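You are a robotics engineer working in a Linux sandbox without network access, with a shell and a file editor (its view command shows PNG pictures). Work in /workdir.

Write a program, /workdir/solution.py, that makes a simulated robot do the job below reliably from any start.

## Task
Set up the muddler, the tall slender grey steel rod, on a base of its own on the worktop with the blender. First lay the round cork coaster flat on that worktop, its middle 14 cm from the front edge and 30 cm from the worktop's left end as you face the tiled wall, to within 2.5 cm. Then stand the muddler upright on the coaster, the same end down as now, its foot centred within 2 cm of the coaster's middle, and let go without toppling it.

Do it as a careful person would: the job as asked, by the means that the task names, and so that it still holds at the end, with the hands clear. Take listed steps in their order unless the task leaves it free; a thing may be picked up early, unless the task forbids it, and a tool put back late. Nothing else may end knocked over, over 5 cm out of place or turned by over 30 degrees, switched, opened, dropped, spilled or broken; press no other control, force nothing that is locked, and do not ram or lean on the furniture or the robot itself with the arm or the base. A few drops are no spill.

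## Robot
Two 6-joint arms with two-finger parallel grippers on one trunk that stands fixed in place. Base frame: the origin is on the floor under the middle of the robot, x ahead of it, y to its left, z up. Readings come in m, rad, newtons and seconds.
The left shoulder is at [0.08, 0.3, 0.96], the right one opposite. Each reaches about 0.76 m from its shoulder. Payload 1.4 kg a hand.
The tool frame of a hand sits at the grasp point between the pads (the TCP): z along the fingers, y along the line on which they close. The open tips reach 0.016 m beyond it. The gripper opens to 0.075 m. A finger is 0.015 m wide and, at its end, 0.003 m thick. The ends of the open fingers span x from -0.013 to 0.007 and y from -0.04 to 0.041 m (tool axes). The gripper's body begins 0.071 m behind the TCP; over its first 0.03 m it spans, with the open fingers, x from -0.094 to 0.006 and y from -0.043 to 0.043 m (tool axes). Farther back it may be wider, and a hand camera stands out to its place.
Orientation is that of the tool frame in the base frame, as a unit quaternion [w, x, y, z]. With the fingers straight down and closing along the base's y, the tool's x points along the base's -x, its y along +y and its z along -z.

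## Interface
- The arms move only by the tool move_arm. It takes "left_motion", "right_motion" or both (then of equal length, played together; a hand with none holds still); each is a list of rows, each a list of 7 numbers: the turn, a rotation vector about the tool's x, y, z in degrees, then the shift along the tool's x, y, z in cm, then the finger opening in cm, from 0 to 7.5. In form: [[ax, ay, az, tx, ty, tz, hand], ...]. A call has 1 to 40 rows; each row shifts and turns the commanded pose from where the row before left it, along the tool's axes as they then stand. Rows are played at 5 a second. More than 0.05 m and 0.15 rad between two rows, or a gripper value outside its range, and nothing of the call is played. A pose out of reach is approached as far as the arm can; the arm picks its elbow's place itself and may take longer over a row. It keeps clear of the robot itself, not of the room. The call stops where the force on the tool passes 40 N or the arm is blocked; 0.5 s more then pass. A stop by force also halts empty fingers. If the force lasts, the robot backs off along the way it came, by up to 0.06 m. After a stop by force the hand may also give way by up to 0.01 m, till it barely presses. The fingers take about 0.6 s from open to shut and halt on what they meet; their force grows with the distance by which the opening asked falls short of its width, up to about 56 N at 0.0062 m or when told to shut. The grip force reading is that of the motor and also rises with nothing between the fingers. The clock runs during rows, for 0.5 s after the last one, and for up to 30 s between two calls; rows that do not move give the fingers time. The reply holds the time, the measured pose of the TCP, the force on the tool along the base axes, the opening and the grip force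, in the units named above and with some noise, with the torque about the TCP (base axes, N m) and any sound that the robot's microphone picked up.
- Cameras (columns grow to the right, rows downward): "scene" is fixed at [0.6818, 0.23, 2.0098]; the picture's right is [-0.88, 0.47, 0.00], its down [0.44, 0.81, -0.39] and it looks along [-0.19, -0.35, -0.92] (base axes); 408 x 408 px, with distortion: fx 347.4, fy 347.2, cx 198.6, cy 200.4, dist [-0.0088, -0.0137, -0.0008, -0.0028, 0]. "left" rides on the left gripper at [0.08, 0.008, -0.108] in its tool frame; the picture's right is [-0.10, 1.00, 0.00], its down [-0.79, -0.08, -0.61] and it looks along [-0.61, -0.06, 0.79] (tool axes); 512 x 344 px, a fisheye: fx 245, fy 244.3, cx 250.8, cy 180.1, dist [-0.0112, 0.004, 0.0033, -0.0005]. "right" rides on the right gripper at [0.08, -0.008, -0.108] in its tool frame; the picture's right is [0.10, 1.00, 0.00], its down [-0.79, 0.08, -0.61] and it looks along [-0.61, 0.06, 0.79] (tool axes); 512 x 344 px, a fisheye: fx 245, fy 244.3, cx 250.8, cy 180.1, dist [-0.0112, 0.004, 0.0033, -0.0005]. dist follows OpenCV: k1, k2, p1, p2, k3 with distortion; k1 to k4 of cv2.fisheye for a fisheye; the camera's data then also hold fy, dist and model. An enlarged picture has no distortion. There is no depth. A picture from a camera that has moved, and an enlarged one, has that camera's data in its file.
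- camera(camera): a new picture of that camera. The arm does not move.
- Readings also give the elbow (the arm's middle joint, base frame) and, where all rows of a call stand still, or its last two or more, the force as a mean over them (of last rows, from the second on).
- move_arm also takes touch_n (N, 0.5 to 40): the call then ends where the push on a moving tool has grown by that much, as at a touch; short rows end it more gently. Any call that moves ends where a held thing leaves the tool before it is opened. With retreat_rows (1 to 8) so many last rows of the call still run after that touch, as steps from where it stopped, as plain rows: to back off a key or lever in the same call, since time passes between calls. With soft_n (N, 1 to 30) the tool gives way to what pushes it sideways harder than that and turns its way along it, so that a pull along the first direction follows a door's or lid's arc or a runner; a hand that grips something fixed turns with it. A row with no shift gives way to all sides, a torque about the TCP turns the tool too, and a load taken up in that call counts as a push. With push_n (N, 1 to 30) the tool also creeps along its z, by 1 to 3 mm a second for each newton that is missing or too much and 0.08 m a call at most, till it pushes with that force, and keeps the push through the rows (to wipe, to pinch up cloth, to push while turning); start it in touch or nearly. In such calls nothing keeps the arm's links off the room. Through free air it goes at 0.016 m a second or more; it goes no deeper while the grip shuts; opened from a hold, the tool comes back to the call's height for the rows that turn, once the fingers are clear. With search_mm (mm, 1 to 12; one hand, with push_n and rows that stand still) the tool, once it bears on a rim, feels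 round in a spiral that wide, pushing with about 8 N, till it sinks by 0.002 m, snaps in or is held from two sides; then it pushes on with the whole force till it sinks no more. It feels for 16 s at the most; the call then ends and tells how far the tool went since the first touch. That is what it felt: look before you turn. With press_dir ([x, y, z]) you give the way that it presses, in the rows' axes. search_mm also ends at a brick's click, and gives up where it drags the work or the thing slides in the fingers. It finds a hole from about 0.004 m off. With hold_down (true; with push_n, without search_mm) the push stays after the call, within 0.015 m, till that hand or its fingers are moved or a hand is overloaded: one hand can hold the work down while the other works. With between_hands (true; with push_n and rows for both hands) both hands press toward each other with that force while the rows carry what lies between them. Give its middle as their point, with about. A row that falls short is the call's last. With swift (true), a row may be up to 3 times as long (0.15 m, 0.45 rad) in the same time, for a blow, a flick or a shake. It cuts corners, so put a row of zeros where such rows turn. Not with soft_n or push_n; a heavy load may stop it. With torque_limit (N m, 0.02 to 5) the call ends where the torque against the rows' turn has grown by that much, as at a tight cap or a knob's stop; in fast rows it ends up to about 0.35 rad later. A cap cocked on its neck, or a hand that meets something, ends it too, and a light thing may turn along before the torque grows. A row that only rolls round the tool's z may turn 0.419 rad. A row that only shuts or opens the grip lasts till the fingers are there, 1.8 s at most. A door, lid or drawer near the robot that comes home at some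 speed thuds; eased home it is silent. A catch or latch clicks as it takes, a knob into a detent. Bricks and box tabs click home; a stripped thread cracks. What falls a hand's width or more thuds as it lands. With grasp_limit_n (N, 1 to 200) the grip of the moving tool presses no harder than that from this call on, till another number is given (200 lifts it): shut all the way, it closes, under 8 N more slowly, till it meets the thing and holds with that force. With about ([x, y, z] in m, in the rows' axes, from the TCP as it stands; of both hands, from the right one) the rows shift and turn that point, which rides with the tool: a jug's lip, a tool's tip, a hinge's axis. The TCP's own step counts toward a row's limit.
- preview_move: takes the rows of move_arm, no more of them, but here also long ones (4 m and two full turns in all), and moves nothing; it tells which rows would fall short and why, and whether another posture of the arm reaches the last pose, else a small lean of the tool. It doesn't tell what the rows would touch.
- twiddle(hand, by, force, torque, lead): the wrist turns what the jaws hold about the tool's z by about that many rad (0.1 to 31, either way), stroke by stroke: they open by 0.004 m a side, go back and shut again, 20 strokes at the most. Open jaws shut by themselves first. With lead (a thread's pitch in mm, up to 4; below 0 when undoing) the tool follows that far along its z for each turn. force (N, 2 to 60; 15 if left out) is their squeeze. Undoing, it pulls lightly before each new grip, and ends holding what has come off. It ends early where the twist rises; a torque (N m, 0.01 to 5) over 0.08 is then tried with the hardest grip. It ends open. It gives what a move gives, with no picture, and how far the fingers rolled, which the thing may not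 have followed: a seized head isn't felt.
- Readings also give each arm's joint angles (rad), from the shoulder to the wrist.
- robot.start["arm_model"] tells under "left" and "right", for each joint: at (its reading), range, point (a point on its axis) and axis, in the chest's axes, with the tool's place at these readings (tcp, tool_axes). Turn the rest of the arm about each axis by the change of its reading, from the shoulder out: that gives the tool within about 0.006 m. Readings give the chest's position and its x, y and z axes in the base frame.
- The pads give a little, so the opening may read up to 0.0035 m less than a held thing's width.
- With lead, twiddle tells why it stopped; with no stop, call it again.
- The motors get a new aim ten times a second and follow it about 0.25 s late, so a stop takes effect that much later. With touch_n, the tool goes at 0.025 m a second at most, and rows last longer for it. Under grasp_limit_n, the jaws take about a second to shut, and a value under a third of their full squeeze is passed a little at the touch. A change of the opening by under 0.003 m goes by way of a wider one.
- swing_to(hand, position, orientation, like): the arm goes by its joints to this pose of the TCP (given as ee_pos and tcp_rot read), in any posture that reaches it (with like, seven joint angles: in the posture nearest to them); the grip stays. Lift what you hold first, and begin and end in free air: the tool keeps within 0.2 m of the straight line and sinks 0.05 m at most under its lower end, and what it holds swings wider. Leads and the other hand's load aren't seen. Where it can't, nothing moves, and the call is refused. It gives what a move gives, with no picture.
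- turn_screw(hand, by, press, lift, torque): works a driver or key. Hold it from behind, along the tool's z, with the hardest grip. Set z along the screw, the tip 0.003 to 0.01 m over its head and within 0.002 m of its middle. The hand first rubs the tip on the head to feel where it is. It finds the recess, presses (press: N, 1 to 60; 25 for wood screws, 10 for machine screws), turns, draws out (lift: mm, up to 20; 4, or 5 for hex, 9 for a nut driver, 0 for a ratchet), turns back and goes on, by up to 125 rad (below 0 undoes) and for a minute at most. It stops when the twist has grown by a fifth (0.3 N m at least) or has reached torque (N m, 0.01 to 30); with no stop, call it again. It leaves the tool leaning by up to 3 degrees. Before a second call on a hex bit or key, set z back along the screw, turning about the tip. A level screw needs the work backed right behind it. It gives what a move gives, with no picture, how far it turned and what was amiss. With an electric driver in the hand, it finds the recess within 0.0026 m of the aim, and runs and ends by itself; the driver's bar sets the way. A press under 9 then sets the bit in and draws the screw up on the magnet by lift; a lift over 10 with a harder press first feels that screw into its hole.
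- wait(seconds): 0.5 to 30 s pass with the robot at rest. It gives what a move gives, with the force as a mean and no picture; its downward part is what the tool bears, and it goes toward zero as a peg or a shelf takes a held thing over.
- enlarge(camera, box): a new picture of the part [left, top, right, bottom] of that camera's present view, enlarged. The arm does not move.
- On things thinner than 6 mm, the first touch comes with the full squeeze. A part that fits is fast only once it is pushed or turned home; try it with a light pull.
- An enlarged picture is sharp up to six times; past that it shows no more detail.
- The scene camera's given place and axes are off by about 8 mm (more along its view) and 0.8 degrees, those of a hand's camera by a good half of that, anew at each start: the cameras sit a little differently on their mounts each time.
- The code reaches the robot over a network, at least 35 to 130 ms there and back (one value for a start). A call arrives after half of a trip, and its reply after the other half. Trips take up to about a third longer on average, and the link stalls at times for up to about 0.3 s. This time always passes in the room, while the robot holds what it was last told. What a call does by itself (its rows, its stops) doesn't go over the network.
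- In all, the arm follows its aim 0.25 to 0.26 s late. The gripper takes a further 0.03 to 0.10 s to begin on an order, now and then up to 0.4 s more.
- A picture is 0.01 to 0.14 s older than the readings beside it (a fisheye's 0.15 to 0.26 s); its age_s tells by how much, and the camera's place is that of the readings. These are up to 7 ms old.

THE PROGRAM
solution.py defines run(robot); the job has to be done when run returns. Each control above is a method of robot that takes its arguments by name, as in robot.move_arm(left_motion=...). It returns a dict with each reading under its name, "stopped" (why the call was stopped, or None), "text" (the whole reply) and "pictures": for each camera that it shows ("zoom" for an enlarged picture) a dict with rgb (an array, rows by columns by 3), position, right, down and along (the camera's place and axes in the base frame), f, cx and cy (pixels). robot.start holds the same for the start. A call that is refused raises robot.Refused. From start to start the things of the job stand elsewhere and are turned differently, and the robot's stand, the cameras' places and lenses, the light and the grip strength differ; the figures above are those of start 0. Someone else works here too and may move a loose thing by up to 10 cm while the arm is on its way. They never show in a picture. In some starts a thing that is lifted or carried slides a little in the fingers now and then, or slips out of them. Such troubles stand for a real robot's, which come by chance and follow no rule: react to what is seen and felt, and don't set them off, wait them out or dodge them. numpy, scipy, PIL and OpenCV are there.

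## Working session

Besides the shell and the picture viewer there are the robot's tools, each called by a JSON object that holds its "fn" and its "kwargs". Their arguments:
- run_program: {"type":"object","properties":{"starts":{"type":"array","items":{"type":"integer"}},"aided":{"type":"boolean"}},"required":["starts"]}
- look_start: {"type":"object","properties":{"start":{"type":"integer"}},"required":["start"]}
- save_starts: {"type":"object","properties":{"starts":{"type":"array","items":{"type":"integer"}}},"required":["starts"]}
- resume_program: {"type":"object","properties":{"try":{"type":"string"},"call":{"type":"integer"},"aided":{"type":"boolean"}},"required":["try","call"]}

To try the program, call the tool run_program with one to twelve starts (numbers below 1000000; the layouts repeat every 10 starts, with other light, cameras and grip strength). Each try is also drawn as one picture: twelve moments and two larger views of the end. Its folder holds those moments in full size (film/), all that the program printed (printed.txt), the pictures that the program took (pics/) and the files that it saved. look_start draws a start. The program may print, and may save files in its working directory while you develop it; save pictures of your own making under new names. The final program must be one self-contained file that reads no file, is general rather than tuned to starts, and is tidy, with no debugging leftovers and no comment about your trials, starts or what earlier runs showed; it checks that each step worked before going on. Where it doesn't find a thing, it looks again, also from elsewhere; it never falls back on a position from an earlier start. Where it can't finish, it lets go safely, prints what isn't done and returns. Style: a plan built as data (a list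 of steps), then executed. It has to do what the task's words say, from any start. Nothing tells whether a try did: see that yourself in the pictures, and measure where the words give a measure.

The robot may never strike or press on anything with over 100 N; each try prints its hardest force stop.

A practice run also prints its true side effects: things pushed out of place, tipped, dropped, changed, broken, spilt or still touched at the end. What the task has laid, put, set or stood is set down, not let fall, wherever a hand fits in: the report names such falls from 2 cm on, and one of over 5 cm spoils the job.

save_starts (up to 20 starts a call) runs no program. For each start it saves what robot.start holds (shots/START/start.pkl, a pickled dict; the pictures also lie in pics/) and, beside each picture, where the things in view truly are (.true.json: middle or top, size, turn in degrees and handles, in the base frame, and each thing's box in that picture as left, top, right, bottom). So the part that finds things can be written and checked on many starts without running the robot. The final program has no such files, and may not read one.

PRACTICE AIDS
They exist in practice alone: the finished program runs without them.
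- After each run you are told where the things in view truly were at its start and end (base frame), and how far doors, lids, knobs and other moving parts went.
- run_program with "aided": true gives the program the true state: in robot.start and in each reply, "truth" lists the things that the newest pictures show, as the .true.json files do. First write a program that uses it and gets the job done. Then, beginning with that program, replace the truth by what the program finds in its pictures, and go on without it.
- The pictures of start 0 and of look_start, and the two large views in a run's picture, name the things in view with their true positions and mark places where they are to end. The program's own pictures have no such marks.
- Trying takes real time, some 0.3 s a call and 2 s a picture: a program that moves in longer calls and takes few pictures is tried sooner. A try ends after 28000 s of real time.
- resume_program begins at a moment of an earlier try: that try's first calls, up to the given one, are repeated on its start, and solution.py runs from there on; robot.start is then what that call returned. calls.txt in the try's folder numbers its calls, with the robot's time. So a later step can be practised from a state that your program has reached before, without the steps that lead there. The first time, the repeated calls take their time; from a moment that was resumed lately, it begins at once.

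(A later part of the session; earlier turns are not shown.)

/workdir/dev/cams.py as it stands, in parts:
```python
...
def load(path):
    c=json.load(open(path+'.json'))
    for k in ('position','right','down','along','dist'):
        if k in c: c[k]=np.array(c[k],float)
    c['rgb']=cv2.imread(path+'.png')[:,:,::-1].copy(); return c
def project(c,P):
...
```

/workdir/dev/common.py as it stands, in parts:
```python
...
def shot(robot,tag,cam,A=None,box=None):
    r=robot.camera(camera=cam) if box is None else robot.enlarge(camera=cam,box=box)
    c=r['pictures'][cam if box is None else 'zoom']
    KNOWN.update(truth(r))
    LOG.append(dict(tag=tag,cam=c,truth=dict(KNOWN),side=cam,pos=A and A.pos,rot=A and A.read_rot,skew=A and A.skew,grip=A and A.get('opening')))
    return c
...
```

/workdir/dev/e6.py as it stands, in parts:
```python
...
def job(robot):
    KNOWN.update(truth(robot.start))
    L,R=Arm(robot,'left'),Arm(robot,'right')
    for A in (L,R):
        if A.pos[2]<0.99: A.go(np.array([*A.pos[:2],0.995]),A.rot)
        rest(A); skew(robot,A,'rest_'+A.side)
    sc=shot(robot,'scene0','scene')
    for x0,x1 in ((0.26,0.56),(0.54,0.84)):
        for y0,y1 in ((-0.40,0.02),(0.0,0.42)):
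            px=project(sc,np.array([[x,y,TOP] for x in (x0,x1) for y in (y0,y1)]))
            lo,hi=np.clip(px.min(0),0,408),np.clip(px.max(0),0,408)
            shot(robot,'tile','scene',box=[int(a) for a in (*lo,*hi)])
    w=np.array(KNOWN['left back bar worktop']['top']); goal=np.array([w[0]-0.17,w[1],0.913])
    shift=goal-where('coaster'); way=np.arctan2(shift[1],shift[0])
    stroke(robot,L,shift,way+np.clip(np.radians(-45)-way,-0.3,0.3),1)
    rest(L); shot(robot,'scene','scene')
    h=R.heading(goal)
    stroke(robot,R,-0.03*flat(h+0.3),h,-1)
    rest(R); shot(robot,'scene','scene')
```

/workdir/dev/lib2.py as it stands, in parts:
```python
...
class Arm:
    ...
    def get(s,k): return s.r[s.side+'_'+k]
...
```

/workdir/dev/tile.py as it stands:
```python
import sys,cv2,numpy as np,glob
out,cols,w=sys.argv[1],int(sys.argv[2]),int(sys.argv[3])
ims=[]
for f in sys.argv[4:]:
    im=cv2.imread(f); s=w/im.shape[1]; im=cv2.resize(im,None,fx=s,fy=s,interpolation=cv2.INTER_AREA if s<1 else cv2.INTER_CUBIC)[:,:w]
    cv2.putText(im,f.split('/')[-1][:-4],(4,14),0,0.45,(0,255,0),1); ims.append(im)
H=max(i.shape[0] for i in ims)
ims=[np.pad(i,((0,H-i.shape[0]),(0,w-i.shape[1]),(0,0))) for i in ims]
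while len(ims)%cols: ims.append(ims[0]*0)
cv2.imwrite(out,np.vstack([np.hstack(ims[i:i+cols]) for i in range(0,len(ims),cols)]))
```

View /workdir/dev/a.png

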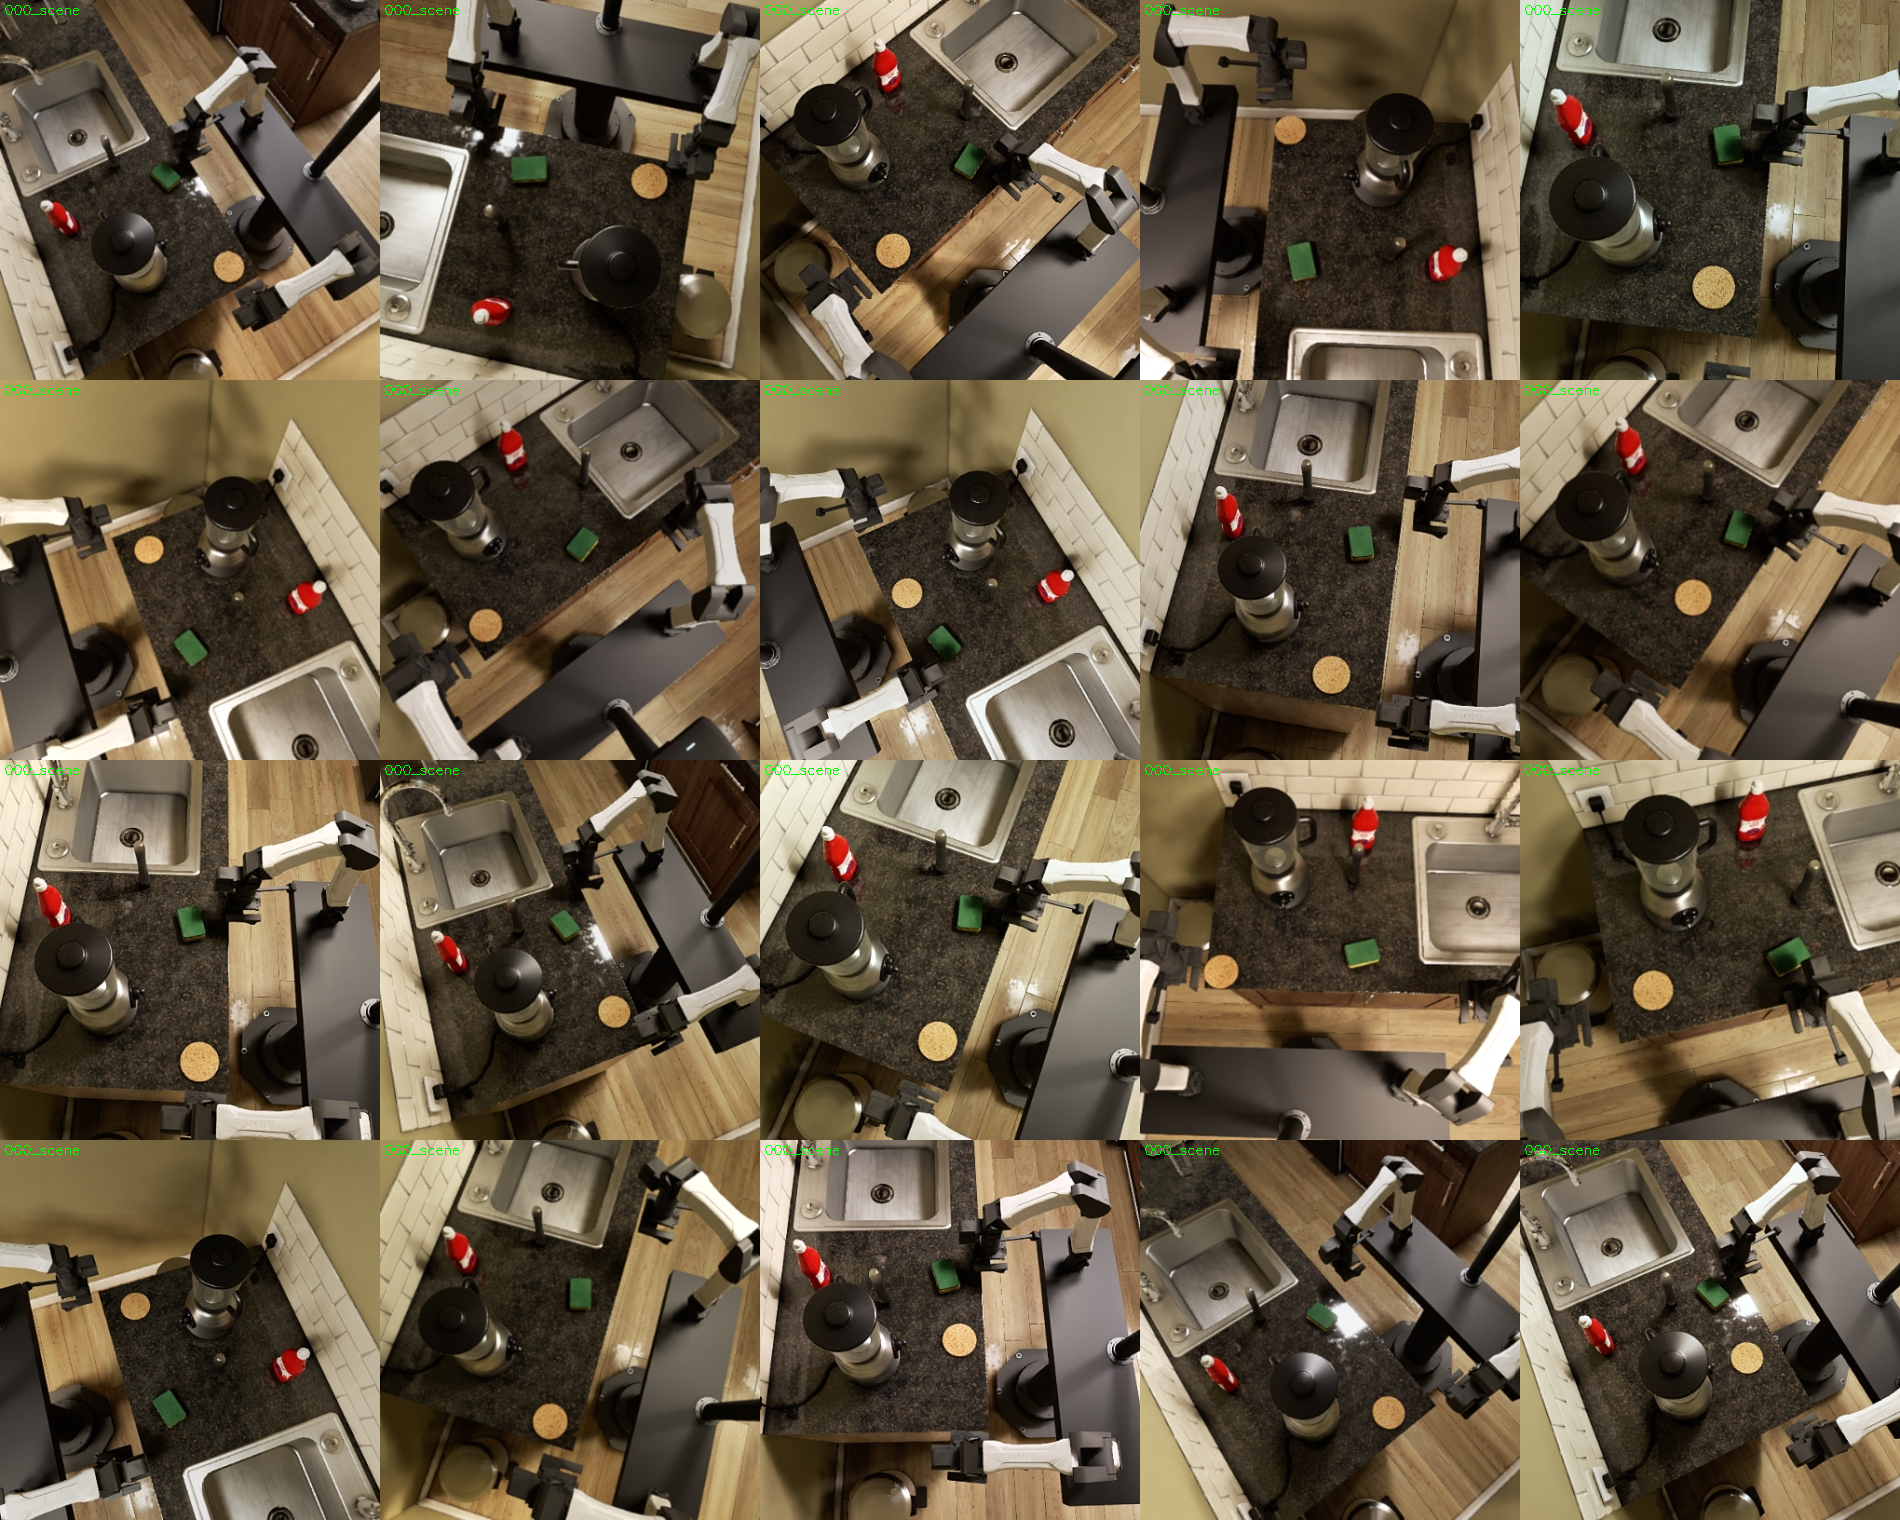

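```bash
cd /workdir; for s in 1 3 4; do echo == $s; grep -v '^  skew' runs/009_start$s/printed.txt | sed -n 5,48p | sed -e 's/  */ /g' | cut -c1-200 | awk '{gsub(/\[ /,"["); print}' | sed -e 's/|.*) /| /' -e 's/ 0.07[0-9]* [0-9.]* |/ |/'; done | head -120
```

```text
== 1
l 12.5 [0.4339 0.2212 0.9929] err [-2. 3. -0.] [-0.5 -0.1 -0.4] lag [-2. 3. -0.] [-0.6 -0.1 -0.3] F [-6.7, 0.4, -4.2] | [0.448, 0.203]
l 13.7 [0.4453 0.2088 0.9585] err [1. 1. 5.] [-0.4 -0.6 0.1] lag [1. 1. 5.] [-0.5 -0.6 0.1] F [3.7, -0.3, 2.3] | [0.448, 0.203]
l 14.4 [0.4441 0.2073 0.9527] err [-0. -0. -0.] [-0. -0.3 0.1] lag [1. 1. 5.] [-0.5 -0.9 0.3] F [-0.8, 1.9, 1.0] | [0.448, 0.203]
l 15.2 [0.4437 0.2076 0.9483] err lag [1. 1. 5.] [-0.5 -0.6 0.1] F [-0.4, 0.7, 2.1] | [0.448, 0.203]
l 16.0 [0.4432 0.2075 0.9445] err lag [0. 1. 5.] [-0.4 -0.7 0.1] F [0.2, 1.6, 2.4] | [0.448, 0.203]
l 16.7 [0.4434 0.2074 0.9403] err lag [0. 1. 5.] [-0.3 -0.6 0.1] F [-1.3, 0.8, 1.6] | [0.448, 0.203]
l 17.6 [0.4449 0.2069 0.9403] err lag [2. 0. 9.] [-0.6 -1. 0.3] F [3.1, 1.0, 5.3] | [0.449, 0.202]
l 18.3 [0.4461 0.206 0.9399] err lag [3. -1. 12.] [-0.7 -1.5 0.4] F [0.6, 0.1, 6.3] | [0.451, 0.201]
RESULT top 0.9403
RESULT stretch 0.3195450430856824 0.41008819238910554
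l 19.9 [0.4444 0.2061 0.9551] err [-2. 0. -5.] [0.7 0.3 -0.4] lag [-2. 0. -5.] [0.7 0.2 -0.4] F [3.8, 0.8, -0.4] | [0.451, 0.201]
l 21.5 [0.4114 0.2533 0.9518] err [2. 0. -2.] [-0.3 0.1 0.1] lag [2. 0. -2.] [-0.3 0.1 0.1] F [0.9, -1.6, -0.5] | [0.451, 0.201]
l 22.5 [0.4063 0.2544 0.9432] err [-3. 1. -1.] [-0. 0.4 -0.3] lag [-0. 1. -3.] [-0.1 0.5 -0.3] F [4.1, 0.5, 2.8] | [0.451, 0.201]
l 23.2 [0.4077 0.2539 0.9415] err [-1. 1. 2.] [-0.1 0. 0. ] lag [-0. 2. -0.] [-0.2 0.3 -0.1] F [2.6, -0.1, 2.4] | [0.451, 0.201]
l 24.0 [0.4095 0.2534 0.9406] err [1. 0. 3.] [-0.5 -0.3 0.4] lag [1. 2. 3.] [-0.7 0. 0.3] F [-0.6, -0.6, 1.8] | [0.451, 0.201]
l 25.0 [0.4122 0.2467 0.9361] err [-2. 0. -1.] [0.1 -0.4 0.2] lag [-2. 2. 1.] [-0.3 -0.2 0.3] F [-5.5, 0.0, -1.7] | [0.451, 0.201]
l 25.9 [0.4171 0.2399 0.9351] err [-2. -0. -2.] [0.8 -0.2 0. ] lag [-3. 1. -1.] [0.4 -0.3 0.2] F [-3.7, 0.9, -0.6] | [0.451, 0.201]
l 26.9 [0.4254 0.234 0.9378] err [1. 0. 0.] [0.1 -0.1 -0.2] lag [-1. 2. -0.] [0.1 -0.3 0. ] F [3.4, 1.4, 1.5] | [0.451, 0.201]
l 28.3 [0.4304 0.2193 0.9395] err [-0. 1. 2.] [-0.4 -0.4 0.1] lag [-2. 3. 2.] [-0.4 -0.6 0.2] F [-4.1, 0.8, -1.8] | [0.452, 0.194]
l 29.6 [0.4388 0.2021 0.9396] err [2. 0. 2.] [-0.5 -0.3 0.2] lag [0. 2. 4.] [-0.7 -0.6 0.4] F [-6.6, 0.8, -0.9] | [0.46, 0.186]
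l 31.0 [0.4448 0.1863 0.9394] err [2. 0. 2.] [-0.7 -0.5 0.3] lag [1. 2. 5.] [-1.2 -0.9 0.6] F [-3.6, 0.6, 0.9] | [0.466, 0.178]
l 32.3 [0.452 0.1714 0.9394] err [3. 1. 2.] [-0.5 -0.3 0.4] lag [3. 3. 7.] [-1.3 -1. 0.8] F [-4.1, 2.3, 1.6] | [0.472, 0.168]
l 33.7 [0.4572 0.1564 0.9394] err [2. 2. 2.] [-0.8 -0.4 0.3] lag [4. 5. 9.] [-1.8 -1.1 1. ] F [-4.1, 1.9, 2.5] | [0.477, 0.157]
l 35.1 [0.4632 0.1392 0.9397] err [2. 0. 2.] [-0.3 -0.8 0.3] lag [6. 4. 10.] [-1.8 -1.7 1.1] F [-2.4, 2.5, 2.5] | [0.483, 0.144]
l 36.4 [0.4687 0.1227 0.9395] err [1. -0. 2.] [-0.3 -0.4 0.2] lag [6. 4. 10.] [-2. -1.8 1.2] F [-4.8, 2.2, 0.4] | [0.488, 0.132]
l 37.8 [0.4746 0.108 0.9401] err [1. 1. 3.] [0. -0.2 -0.2] lag [7. 5. 11.] [-1.8 -1.8 0.9] F [-2.6, 3.3, 0.5] | [0.494, 0.121]
l 39.2 [0.4795 0.09 0.9401] err [0. -1. 3.] [0.4 -0.3 -0.2] lag [6. 3. 11.] [-1.5 -2.1 0.8] F [-4.6, 2.7, 1.9] | [0.5, 0.108]
l 40.5 [0.485 0.0757 0.9402] err [-1. 0. 3.] [-0.1 -0. -0.1] lag [6. 4. 11.] [-1.7 -1.9 0.8] F [-5.0, 2.1, -0.2] | [0.505, 0.097]
l 41.9 [0.4914 0.0597 0.9403] err [-0. 0. 3.] [-0.1 0.1 -0.2] lag [6. 4. 11.] [-1.8 -1.8 0.6] F [-4.8, 3.7, 0.5] | [0.512, 0.084]
l 42.7 [0.492 0.0593 0.9403] err [0. -0. 3.] [-0.1 0.1 -0.2] lag [6. 4. 11.] [-1.8 -1.8 0.5] F [-4.9, 2.9, 0.1] | [0.512, 0.084]
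RESULT z [-1.1 2.2 3.3 -1.2 -2.2 0.5 2.2 2.3 2.1 2.1 2.1 2.4 2.2 2.8 2.8 2.9 3. 3. ] 
RESULT Fz [2.8 2.4 1.8 -1.7 -0.6 1.5 -1.8 -0.9 0.9 1.6 2.5 2.5 0.4 0.5 1.9 -0.2 0.5 0.1]
RESULT seat [-0.007 0.031]
l 44.5 [0.4864 0.0658 0.9909] err [-1. 0. -9.] [0.2 0.7 -0.3] lag [-1. 0. -9.] [0.3 0.7 -0.3] F [-4.5, 0.9, -4.5] | [0.512, 0.084]
RESULT end left 1 [-6. 57. 0.]
l 47.3 [0.3006 0.3008 1.0924] err [1. 1. 2.] [0.2 -0.6 0.1] lag [1. 1. 2.] [0.1 -0.6 0.1] F [0.5, -1.3, 2.6] | [0.512, 0.084]
!! None ["right hand out of reach, approached as far as the arm can: row 17 (row 17: the arm can't take that pose from this posture; short by 0.014 m and 0.017 rad)"]
r 51.3 [0.4234 0.1476 0.9944] err [-8. -44. 1.] [3. -1.6 1.6] lag [0. 0. 0.] [0. 0. 0.] F [-0.2, -1.9, 0.2] | [0.512, 0.084]
r 52.9 [0.506 0.0862 0.9642] err [-1. 6. 11.] [-0.4 -1.4 0.1] lag [-1. 6. 11.] [-0.4 -1.4 0.2] F [2.6, 3.3, 2.4] | [0.512, 0.084]
r 53.8 [0.5064 0.0811 0.9482] err [-1. 1. -5.] [-0.2 0.5 -0.3] lag [-2. 6. 6.] [-0.6 -0.9 -0.2] F [-6.2, -5.7, -2.6] | [0.512, 0.084]
r 54.6 [0.5065 0.0815 0.9458] err lag [-2. 7. 8.] [-0.6 -1. -0.2] F [2.5, 2.7, 1.6] | [0.512, 0.084]
r 55.3 [0.5064 0.0807 0.9394] err lag [-2. 6. 6.] [-0.6 -0.7 -0.2] F [3.0, 2.1, 1.8] | [0.512, 0.084]
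r 56.1 [0.5069 0.0811 0.9355] err lag [-1. 6. 6.] [-0.5 -0.8 -0.2] F [1.2, 2.3, 1.8] | [0.512, 0.084]
r 56.9 [0.5076 0.0822 0.9354] err lag [-1. 7. 10.] [-0.6 -1.3 -0.1] F [4.7, 4.5, 2.9] | [0.513, 0.085]
== 3
l 12.4 [0.3736 0.2391 0.9531] err [0. 0. 0.] [-0.3 -0.1 0.3] lag [1. 2. 4.] [-0.9 0.1 0.5] F [0.0, 1.4, 1.8] | [0.377, 0.234]
l 13.2 [0.374 0.2387 0.9488] err lag [1. 2. 4.] [-0.9 0.1 0.5] F [0.0, 0.0, 2.8] | [0.377, 0.234]
l 14.0 [0.3736 0.238 0.9443] err lag [1. 1. 3.] [-0.7 -0. 0.5] F [-2.9, 1.5, 0.5] | [0.377, 0.234]
l 14.8 [0.3736 0.2382 0.9407] err lag [1. 1. 4.] [-0.7 -0. 0.5] F [-0.7, 1.5, 1.7] | [0.377, 0.234]
l 15.6 [0.3743 0.2381 0.9377] err lag [2. 1. 5.] [-0.7 -0. 0.5] F [-1.7, 0.8, 0.8] | [0.377, 0.234]
l 16.4 [0.3748 0.2374 0.9374] err lag [2. 1. 9.] [-0.7 -0.5 0.4] F [0.0, -0.1, 3.0] | [0.377, 0.234]
l 17.2 [0.376 0.2357 0.9372] err lag [3. -1. 12.] [-0.7 -1. 0.6] F [0.7, 1.3, 5.3] | [0.377, 0.234]
RESULT top 0.9374
RESULT stretch 0.277726956287047 0.3921515989836601
l 18.7 [0.375 0.2351 0.9528] err [-1. -1. -4.] [0.6 -0.1 -0.2] lag [-1. -1. -4.] [0.6 -0.1 -0.2] F [-1.6, 0.0, -3.7] | [0.377, 0.234]
l 20.3 [0.3393 0.2876 0.9505] err [2. -0. 0.] [-0.1 0.2 0.2] lag [2. -0. 0.] [-0.1 0.2 0.2] F [3.3, -0.4, -0.8] | [0.377, 0.234]
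l 21.3 [0.3351 0.2873 0.9412] err [-2. -0. -0.] [0.3 0.5 -0.2] lag [0. -1. -0.] [0.3 0.5 -0.1] F [2.1, 0.5, 0.7] | [0.377, 0.234]
l 22.1 [0.3363 0.2875 0.9386] err [-1. -0. 2.] [-0.1 0.2 0.2] lag [1. -1. 2.] [0. 0.5 0.2] F [-0.2, 0.1, 0.3] | [0.377, 0.234]
l 22.9 [0.3365 0.2883 0.9358] err [-0. 1. 1.] [-0.2 0.1 0.3] lag [0. 0. 3.] [-0.2 0.6 0.4] F [-0.2, -0.8, 1.0] | [0.377, 0.234]
l 23.9 [0.3425 0.2812 0.9346] err [1. 0. 0.] [-0.2 -0.5 0.1] lag [1. -0. 3.] [-0.2 0. 0.4] F [-1.0, 1.5, 0.8] | [0.377, 0.234]
l 24.9 [0.3455 0.2737 0.9337] err [-1. -1. -1.] [0.2 -0.5 -0. ] lag [-1. -1. 2.] [0. -0.3 0.3] F [-0.8, 1.4, 0.7] | [0.377, 0.234]
l 25.9 [0.3495 0.2673 0.9317] err [-2. -0. -3.] [0.3 -0.5 -0.2] lag [-2. -1. -0.] [0.2 -0.5 0.1] F [-4.0, 0.8, -0.5] | [0.377, 0.233]
l 27.2 [0.3572 0.2523 0.9345] err [-0. 1. 0.] [0. -0.2 -0. ] lag [-2. -0. 0.] [0.1 -0.4 0.2] F [-4.1, 1.4, -0.1] | [0.38, 0.222]
l 28.7 [0.3645 0.2366 0.9365] err [1. 1. 2.] [-0.2 0.1 0.3] lag [-0. 1. 2.] [-0.1 -0.2 0.5] F [-5.9, 1.3, -1.4] | [0.386, 0.21]
l 30.1 [0.3709 0.2198 0.9362] err [2. 0. 2.] [-0.3 -0.2 0.5] lag [1. 1. 4.] [-0.3 -0.5 0.8] F [-3.9, 1.8, 0.5] | [0.392, 0.202]
l 31.4 [0.3762 0.2048 0.9359] err [2. 1. 1.] [-0.9 -0.3 0.2] lag [2. 2. 5.] [-1. -0.6 0.8] F [-3.5, 2.2, -0.3] | [0.397, 0.198]
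l 32.8 [0.3835 0.1883 0.9357] err [3. 1. 1.] [-0.6 -0.2 0.3] lag [4. 2. 6.] [-1.3 -0.7 1. ] F [-3.8, 2.1, 1.3] | [0.399, 0.193]
l 34.2 [0.3884 0.1717 0.9355] err [2. 0. 1.] [-0.4 -0.5 0.3] lag [5. 2. 7.] [-1.3 -1. 1.2] F [-3.4, 2.5, 1.7] | [0.401, 0.189]
l 35.6 [0.3929 0.1559 0.9357] err [1. 1. 1.] [-0.1 -0.4 -0.2] lag [6. 3. 8.] [-1.3 -1.2 0.9] F [-4.4, 2.7, 1.4] | [0.402, 0.186]
l 37.0 [0.3982 0.139 0.9353] err [1. -0. 1.] [-0.3 -0.4 0.1] lag [6. 2. 9.] [-1.5 -1.4 1.1] F [-4.9, 2.0, 1.6] | [0.404, 0.182]
l 38.5 [0.4029 0.1228 0.9354] err [-0. -0. 1.] [-0.3 -0.4 0.1] lag [5. 2. 9.] [-1.6 -1.7 1.2] F [-2.6, 1.9, 1.1] | [0.406, 0.179]
l 39.8 [0.4031 0.107 0.9308] err [-6. -0. -4.] [1.1 0.9 -0.7] lag [-0. 2. 4.] [-0.3 -0.6 0.3] F [-0.3, 0.7, 0.7] | [0.406, 0.178]
l 41.2 [0.4104 0.0899 0.9323] err [-4. -1. -2.] [1. 0.7 -0.6] lag [-2. 1. 3.] [0.1 -0.3 0.1] F [-3.6, 2.6, -0.1] | [0.406, 0.178]
l 42.6 [0.4178 0.0756 0.9314] err [-2. 1. -3.] [0.8 0.8 -0.3] lag [-3. 2. 0.] [0.4 0.1 0. ] F [-3.1, 2.7, -0.2] | [0.406, 0.178]
l 44.0 [0.4258 0.0587 0.9347] err [-0. -0. 0.] [0.4 0.3 0. ] lag [-2. 2. 1.] [0.4 0. 0.2] F [-3.7, 2.4, -1.3] | [0.406, 0.178]
l 45.4 [0.4317 0.0429 0.9343] err [0. 0. -0.] [0.3 0.1 0.1] lag [-2. 2. 1.] [0.5 0. 0.3] F [-3.4, 3.1, -0.6] | [0.406, 0.178]
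l 47.0 [0.4377 0.0271 0.9347] err [0. 0. 0.] [-0.1 -0.1 -0.2] lag [-1. 2. 1.] [0.3 -0.1 0. ] F [-3.0, 2.7, -1.0] | [0.406, 0.178]
l 48.4 [0.4445 0.01 0.9361] err [2. -1. 2.] [-0.1 -0.5 -0. ] lag [0. 1. 3.] [0.2 -0.6 0.1] F [-4.1, 3.6, -0.8] | [0.406, 0.178]
l 49.2 [0.4441 0.0102 0.9358] err [1. -0. 1.] [-0.2 -0.4 -0.1] lag [1. 1. 4.] [0.1 -0.7 0.1] F [-2.1, 3.2, 0.3] | [0.406, 0.178]
RESULT z [-0.2 2.2 1.4 0.2 -0.7 -2.7 0.1 2.1 1.8 1.5 1.3 1.1 1.3 0.9 1. -3.6 -2.1 -3. 0.3 -0.1 0.3 1.7 1.4] 
RESULT Fz [0.7 0.3 1. 0.8 0.7 -0.5 -0.1 -1.4 0.5 -0.3 1.3 1.7 1.4 1.6 1.1 0.7 -0.1 -0.2 -1.3 -0.6 -1. -0.8 0.3]
RESULT seat [-0.157 0.07 ]
l 51.1 [0.4392 0.0166 0.9874] err [-0. -0. -8.] [0.2 1.1 -0.3] lag [-0. -0. -8.] [0.2 1. -0.3] F [0.8, -0.9, -2.8] | [0.406, 0.178]
RESULT end left 1 [-62. 201. 0.]
l 53.9 [0.3019 0.299 1.093 ] err [2. -1. 3.] [0.2 -0.9 0.4] lag [2. -1. 3.] [0.2 -0.9 0.5] F [1.5, -1.8, 3.1] | [0.406, 0.178]
!! None ["right hand out of reach, approached as far as the arm can: row 18 (row 18: the arm can't take that pose from this posture; short by 0.028 m and 0.035 rad)"]
r 58.2 [0.3601 0.1944 1.0084] err [-0. -28. 15.] [1.1 -2.8 1.9] lag [0. 0. 0.] [0. 0. 0.] F [0.4, -0.3, 0.8] | [0.406, 0.178]
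r 59.6 [0.396 0.1762 0.9375] err [-5. 2. -16.] [0.7 1.5 -1. ] lag [-5. 2. -16.] [0.7 1.5 -1. ] F [6.0, 9.7, 3.0] | [0.406, 0.178]
r 60.6 [0.4001 0.1747 0.9491] err [-1. 0. -4.] [0. 0.7 -0.3] lag [-6. 2. -19.] [0.7 2.1 -1.3] F [3.6, 6.8, 0.4] | [0.406, 0.178]
== 4
l 13.4 [0.4804 0.096 0.9945] err [0. 3. 2.] [-0.6 0.1 -0.4] lag [0. 3. 2.] [-0.6 0.1 -0.4] F [-8.7, 2.6, -3.8] | [0.489, 0.075]
l 14.6 [0.489 0.0814 0.9584] err [3. 1. 5.] [-0.8 -0.3 0.4] lag [3. 1. 5.] [-0.8 -0.4 0.4] F [0.6, 0.6, 1.7] | [0.482, 0.061]
l 15.4 [0.4872 0.0804 0.9534] err [1. -0. 0.] [-0.1 -0.4 0.2] lag [3. 1. 6.] [-0.9 -0.7 0.5] F [0.0, 0.1, 1.2] | [0.451, -0.001]
l 16.2 [0.4856 0.0808 0.9488] err lag [2. 1. 5.] [-0.8 -0.4 0.3] F [-3.1, 1.8, 0.8] | [0.451, -0.001]
l 16.9 [0.4866 0.0804 0.9466] err lag [3. 1. 7.] [-0.8 -0.6 0.5] F [0.3, 0.1, 2.1] | [0.451, -0.001]
l 17.7 [0.4858 0.0806 0.9421] err lag [2. 1. 6.] [-0.8 -0.5 0.4] F [0.7, 0.5, 1.9] | [0.451, -0.001]
l 18.5 [0.486 0.0803 0.9373] err lag [2. 1. 6.] [-0.8 -0.5 0.4] F [4.1, -0.6, 2.0] | [0.451, -0.001]
l 19.3 [0.486 0.0812 0.934 ] err lag [2. 2. 6.] [-0.8 -0.5 0.4] F [0.8, -0.5, 3.1] | [0.451, -0.001]
l 20.1 [0.486 0.0806 0.9293] err lag [2. 1. 6.] [-0.7 -0.4 0.4] F [3.3, -1.0, 3.1] | [0.451, -0.001]
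l 20.9 [0.4859 0.0808 0.9271] err lag [2. 1. 7.] [-0.7 -0.6 0.4] F [-0.2, 0.4, 3.0] | [0.451, -0.001]
l 21.7 [0.4861 0.0807 0.9267] err lag [2. 1. 11.] [-0.7 -0.6 0.4] F [1.6, 0.4, 5.7] | [0.451, -0.001]
l 22.5 [0.4862 0.0808 0.9266] err lag [2. 1. 15.] [-0.8 -0.6 0.5] F [2.8, -0.8, 8.6] | [0.451, -0.001]
RESULT top 0.9267
RESULT stretch 0.36100743320964723 0.48755640535123423
l 24.0 [0.4862 0.0819 0.9402] err [0. 1. -6.] [0.1 0.4 -0.3] lag [0. 1. -6.] [0.1 0.4 -0.3] F [-3.3, 1.8, -2.7] | [0.451, -0.001]
l 25.6 [0.4241 0.0603 0.9366] err [2. 1. -3.] [0.4 0.2 -0.3] lag [2. 1. -3.] [0.4 0.2 -0.3] F [7.1, -1.9, 0.3] | [0.451, -0.001]
l 26.6 [0.4216 0.0587 0.931 ] err [-1. -1. 0.] [0.1 0.4 -0.1] lag [1. 0. -3.] [0.3 0.5 -0.3] F [4.7, -1.6, 0.3] | [0.451, -0.001]
l 27.6 [0.4216 0.059 0.9278] err [-1. -0. 2.] [-0.1 0.3 -0. ] lag [1. -0. -1.] [0.2 0.6 -0.2] F [3.3, -1.5, 0.7] | [0.451, -0.001]
l 28.4 [0.4224 0.0601 0.9273] err [0. 1. 4.] [-0.1 0. -0.1] lag [2. 1. 2.] [0.1 0.5 -0.3] F [1.6, -0.6, 4.2] | [0.451, -0.001]
l 29.4 [0.4222 0.0566 0.9269] err [-4. 5. 3.] [-0.3 -0.1 -0.2] lag [-2. 5. 5.] [-0.2 0.4 -0.5] F [-5.3, 5.5, 1.8] | [0.451, -0.001]
l 30.6 [0.4266 0.0503 0.927 ] err [-3. 6. 3.] [-0.4 0.1 -0.4] lag [-3. 9. 8.] [-0.4 0.6 -0.8] F [-5.0, 6.3, 2.8] | [0.451, -0.001]
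l 31.9 [0.4312 0.0442 0.9269] err [-2. 7. 3.] [-0.5 0.7 -0.5] lag [-4. 14. 10.] [-0.8 1.2 -1.1] F [-9.2, 9.8, 4.9] | [0.451, -0.001]
l 33.5 [0.4467 0.0132 0.9279] err [5. -8. 4.] [-0.4 -1.7 1.1] lag [2. 3. 12.] [-0.8 -0.9 0.3] F [-6.1, 3.5, 2.1] | [0.467, -0.023]
l 34.7 [0.4546 0.0005 0.9286] err [5. -6. 5.] [-0.3 -2. 0.8] lag [5. 0. 13.] [-0.9 -2. 0.6] F [-6.0, 4.1, 0.8] | [0.474, -0.035]
l 35.8 [0.4605 -0.0119 0.9296] err [2. -3. 6.] [-0.1 -0.9 0.3] lag [5. -0. 14.] [-0.9 -1.9 0.4] F [1.7, -1.2, 2.7] | [0.48, -0.047]
l 37.2 [0.4674 -0.0251 0.9303] err [1. -1. 7.] [-0.1 -0.5 0.3] lag [5. -0. 15.] [-1. -1.9 0.6] F [-8.7, 7.6, 1.2] | [0.486, -0.059]
l 38.6 [0.4757 -0.0396 0.9314] err [1. -0. 8.] [-0.1 -0.6 0.2] lag [6. -0. 16.] [-1. -2.3 0.6] F [-8.1, 6.0, 0.2] | [0.494, -0.073]
l 40.0 [0.4833 -0.0537 0.9319] err [0. 1. 8.] [-0.1 -0.1 0.1] lag [6. 1. 16.] [-1.1 -2.1 0.6] F [-5.5, 5.2, 2.5] | [0.501, -0.086]
l 41.4 [0.4916 -0.0695 0.9331] err [0. 0. 9.] [0.1 -0.2 0. ] lag [6. 1. 17.] [-1. -2.3 0.6] F [-10.4, 8.3, -0.7] | [0.509, -0.101]
```

```bash
cd /workdir; python dev/tile.py dev/a.png 3 640 runs/009_start1/pics/0{14,23,48}_left.png $(ls runs/009_start3/pics/*_left.png | tail -3) $(ls runs/009_start4/pics/*_left.png | tail -3); python -c "
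import pickle
s=pickle.load(open('shots/0/start.pkl','rb'))
for j in s['arm_model']['left']['joints'] if 'joints' in s['arm_model']['left'] else [s['arm_model']['left']]: print(j)
"
```

```text
{'at': [-0.00524, 0.46461, 0.0, 1.62543, 1.04528, 1.57725, -0.00471], 'range': [[-2.58309, 3.01942], [-1.53589, 2.05949], [0.0, 0.0], [0.03491, 3.05433], [-1.53589, 1.53589], [0.03491, 3.10669], [-2.05949, 2.05949]], 'point': [[0.06, 0.3, -0.0409], [0.08, 0.3001, 0.0], [0.08, 0.3001, 0.0], [0.1983, 0.3007, 0.236], [0.4408, 0.302, 0.1665], [0.4807, 0.3022, 0.0928], [0.4414, 0.3022, 0.0572]], 'axis': [[0.0, 0.0, -1.0], [-0.0053, 1.0, 0.0], [0.0, 0.0, 0.0], [-0.0053, 1.0, 0.0], [-0.0053, 1.0, 0.0], [1.0, 0.0053, 0.0062], [-0.0061, -0.0065, 1.0]], 'slides': [False, False, False, False, False, False, False], 'tcp': [0.3983, 0.3031, -0.074], 'tool_axes': [[-1.0, -0.0006, -0.0061], [-0.0007, 1.0, 0.0065], [0.0061, 0.0065, -1.0]]}
```

View /workdir/dev/a.png

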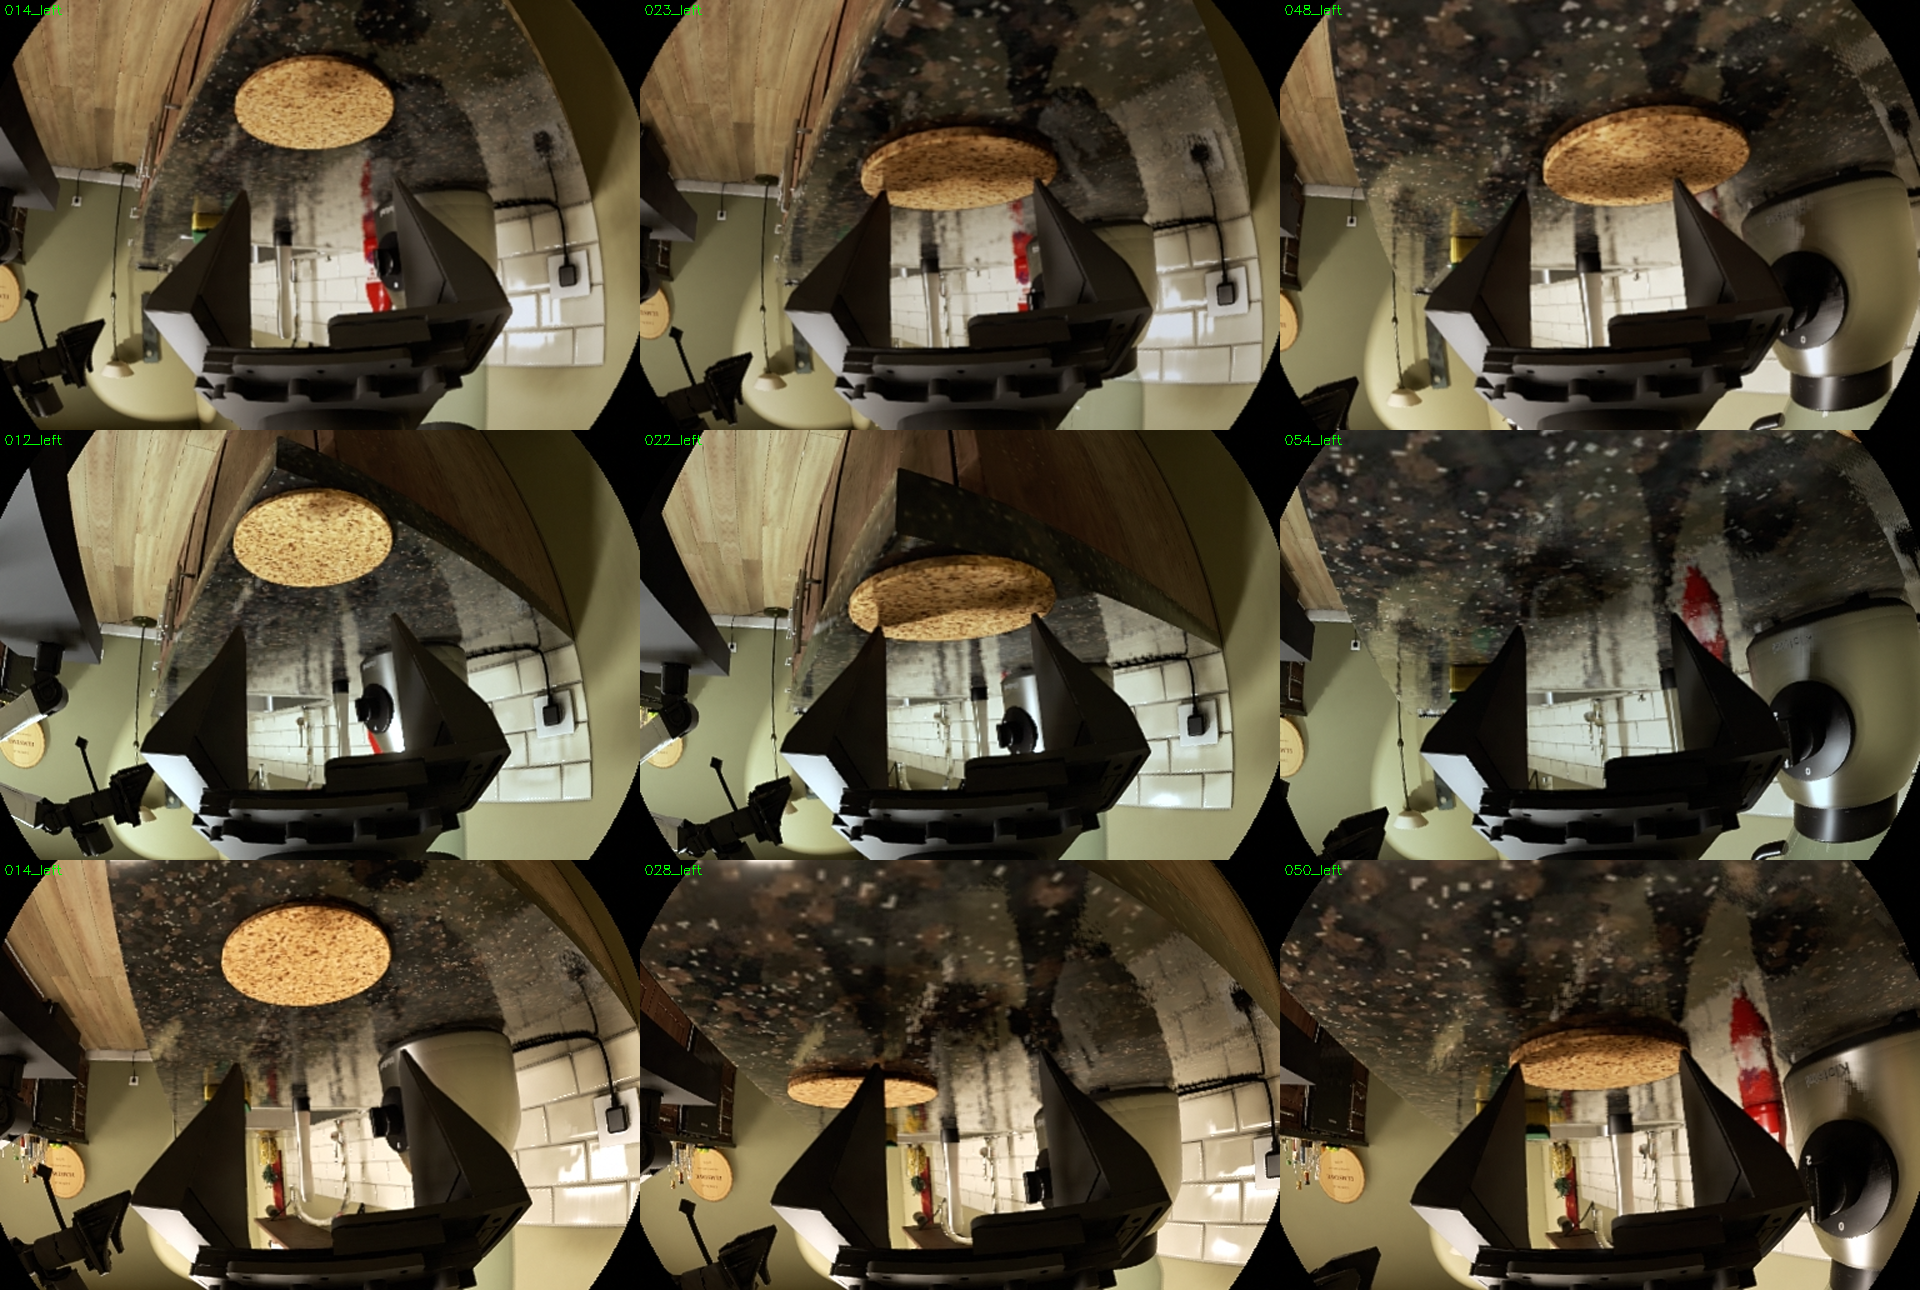

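{"fn": "save_starts", "kwargs": {"starts": [20,21,22,23,24,25,26,27,28,29,30,31,32,33,34,35,36,37,38,39]}}

```text
shots/20: start.pkl, pics/000_scene.true.json, pics/000_right.true.json, pics/000_left.true.json
shots/21: start.pkl, pics/000_scene.true.json, pics/000_right.true.json, pics/000_left.true.json
shots/22: start.pkl, pics/000_scene.true.json, pics/000_right.true.json, pics/000_left.true.json
shots/23: start.pkl, pics/000_scene.true.json, pics/000_right.true.json, pics/000_left.true.json
shots/24: start.pkl, pics/000_scene.true.json, pics/000_right.true.json, pics/000_left.true.json
shots/25: start.pkl, pics/000_scene.true.json, pics/000_right.true.json, pics/000_left.true.json
shots/26: start.pkl, pics/000_scene.true.json, pics/000_right.true.json, pics/000_left.true.json
shots/27: start.pkl, pics/000_scene.true.json, pics/000_right.true.json, pics/000_left.true.json
shots/28: start.pkl, pics/000_scene.true.json, pics/000_right.true.json, pics/000_left.true.json
shots/29: start.pkl, pics/000_scene.true.json, pics/000_right.true.json, pics/000_left.true.json
shots/30: start.pkl, pics/000_scene.true.json, pics/000_right.true.json, pics/000_left.true.json
shots/31: start.pkl, pics/000_scene.true.json, pics/000_right.true.json, pics/000_left.true.json
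shots/32: start.pkl, pics/000_scene.true.json, pics/000_right.true.json, pics/000_left.true.json
shots/33: start.pkl, pics/000_scene.true.json, pics/000_right.true.json, pics/000_left.true.json
shots/34: start.pkl, pics/000_scene.true.json, pics/000_right.true.json, pics/000_left.true.json
shots/35: start.pkl, pics/000_scene.true.json, pics/000_right.true.json, pics/000_left.true.json
shots/36: start.pkl, pics/000_scene.true.json, pics/000_right.true.json, pics/000_left.true.json
shots/37: start.pkl, pics/000_scene.true.json, pics/000_right.true.json, pics/000_left.true.json
shots/38: start.pkl, pics/000_scene.true.json, pics/000_right.true.json, pics/000_left.true.json
shots/39: start.pkl, pics/000_scene.true.json, pics/000_right.true.json, pics/000_left.true.json
```

{"fn": "save_starts", "kwargs": {"starts": [40,41,42,43,44,45,46,47,48,49,50,51,52,53,54,55,56,57,58,59]}}

```text
shots/40: start.pkl, pics/000_scene.true.json, pics/000_right.true.json, pics/000_left.true.json
shots/41: start.pkl, pics/000_scene.true.json, pics/000_right.true.json, pics/000_left.true.json
shots/42: start.pkl, pics/000_scene.true.json, pics/000_right.true.json, pics/000_left.true.json
shots/43: start.pkl, pics/000_scene.true.json, pics/000_right.true.json, pics/000_left.true.json
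shots/44: start.pkl, pics/000_scene.true.json, pics/000_right.true.json, pics/000_left.true.json
shots/45: start.pkl, pics/000_scene.true.json, pics/000_right.true.json, pics/000_left.true.json
shots/46: start.pkl, pics/000_scene.true.json, pics/000_right.true.json, pics/000_left.true.json
shots/47: start.pkl, pics/000_scene.true.json, pics/000_right.true.json, pics/000_left.true.json
shots/48: start.pkl, pics/000_scene.true.json, pics/000_right.true.json, pics/000_left.true.json
shots/49: start.pkl, pics/000_scene.true.json, pics/000_right.true.json, pics/000_left.true.json
shots/50: start.pkl, pics/000_scene.true.json, pics/000_right.true.json, pics/000_left.true.json
shots/51: start.pkl, pics/000_scene.true.json, pics/000_right.true.json, pics/000_left.true.json
shots/52: start.pkl, pics/000_scene.true.json, pics/000_right.true.json, pics/000_left.true.json
shots/53: start.pkl, pics/000_scene.true.json, pics/000_right.true.json, pics/000_left.true.json
shots/54: start.pkl, pics/000_scene.true.json, pics/000_right.true.json, pics/000_left.true.json
shots/55: start.pkl, pics/000_scene.true.json, pics/000_right.true.json, pics/000_left.true.json
shots/56: start.pkl, pics/000_scene.true.json, pics/000_right.true.json, pics/000_left.true.json
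shots/57: start.pkl, pics/000_scene.true.json, pics/000_right.true.json, pics/000_left.true.json
shots/58: start.pkl, pics/000_scene.true.json, pics/000_right.true.json, pics/000_left.true.json
shots/59: start.pkl, pics/000_scene.true.json, pics/000_right.true.json, pics/000_left.true.json
```

```bash
cd /workdir; cat > dev/o1.py <<'E'
import sys; sys.path.insert(0,'dev')
from cams import *
def tr(n): return {t['name']:t for t in json.load(open(f'shots/{n}/pics/000_scene.true.json'))['things']}
ims=[]
for n in range(20,50):
    c=pickle.load(open(f'shots/{n}/start.pkl','rb'))['pictures']['scene']; c={k:(np.array(v) if k in('position','right','down','along','dist') else v) for k,v in c.items()}
    xs=np.arange(0.9,0.2,-0.0022); ys=np.arange(0.5,-0.3,-0.0022)
    X,Y=np.meshgrid(xs,ys,indexing='ij'); px=project(c,np.stack([X,Y,X*0+0.91],-1)).astype(np.float32)
    im=cv2.remap(c['rgb'],px[...,0],px[...,1],cv2.INTER_CUBIC)[:,:,::-1]
    im=(255*(im/255)**0.7).astype(np.uint8).copy()
    cv2.putText(im,f"{n} {c['position'].round(2)}",(4,14),0,0.45,(0,255,0),1); ims.append(im)
cv2.imwrite('dev/a.png',np.vstack([np.hstack(ims[i:i+5]) for i in range(0,30,5)]))
for n in range(0,60,7): print(n,tr(n).get('coaster',{}).get('size'),tr(n)['left back bar worktop'])
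E
python dev/o1.py
```

```text
0 [0.1, 0.1, 0.006] {'name': 'left back bar worktop', 'top': [0.688, -0.073, 0.91], 'size': [0.597, 0.596], 'yaw': -90.0}
7 [0.1, 0.1, 0.006] {'name': 'left back bar worktop', 'top': [0.688, -0.073, 0.91], 'size': [0.597, 0.596], 'yaw': -90.0}
14 [0.1, 0.1, 0.006] {'name': 'left back bar worktop', 'top': [0.688, -0.123, 0.91], 'size': [0.597, 0.596], 'yaw': -90.0}
21 [0.1, 0.1, 0.006] {'name': 'left back bar worktop', 'top': [0.688, 0.027, 0.91], 'size': [0.597, 0.596], 'yaw': -90.0}
28 [0.1, 0.1, 0.006] {'name': 'left back bar worktop', 'top': [0.738, -0.023, 0.91], 'size': [0.597, 0.596], 'yaw': -90.0}
35 [0.1, 0.1, 0.006] {'name': 'left back bar worktop', 'top': [0.738, -0.023, 0.91], 'size': [0.597, 0.596], 'yaw': -90.0}
42 [0.1, 0.1, 0.006] {'name': 'left back bar worktop', 'top': [0.688, -0.073, 0.91], 'size': [0.597, 0.596], 'yaw': -90.0}
49 [0.1, 0.1, 0.006] {'name': 'left back bar worktop', 'top': [0.688, -0.073, 0.91], 'size': [0.597, 0.596], 'yaw': -90.0}
56 [0.1, 0.1, 0.006] {'name': 'left back bar worktop', 'top': [0.638, -0.073, 0.91], 'size': [0.597, 0.596], 'yaw': -90.0}
```

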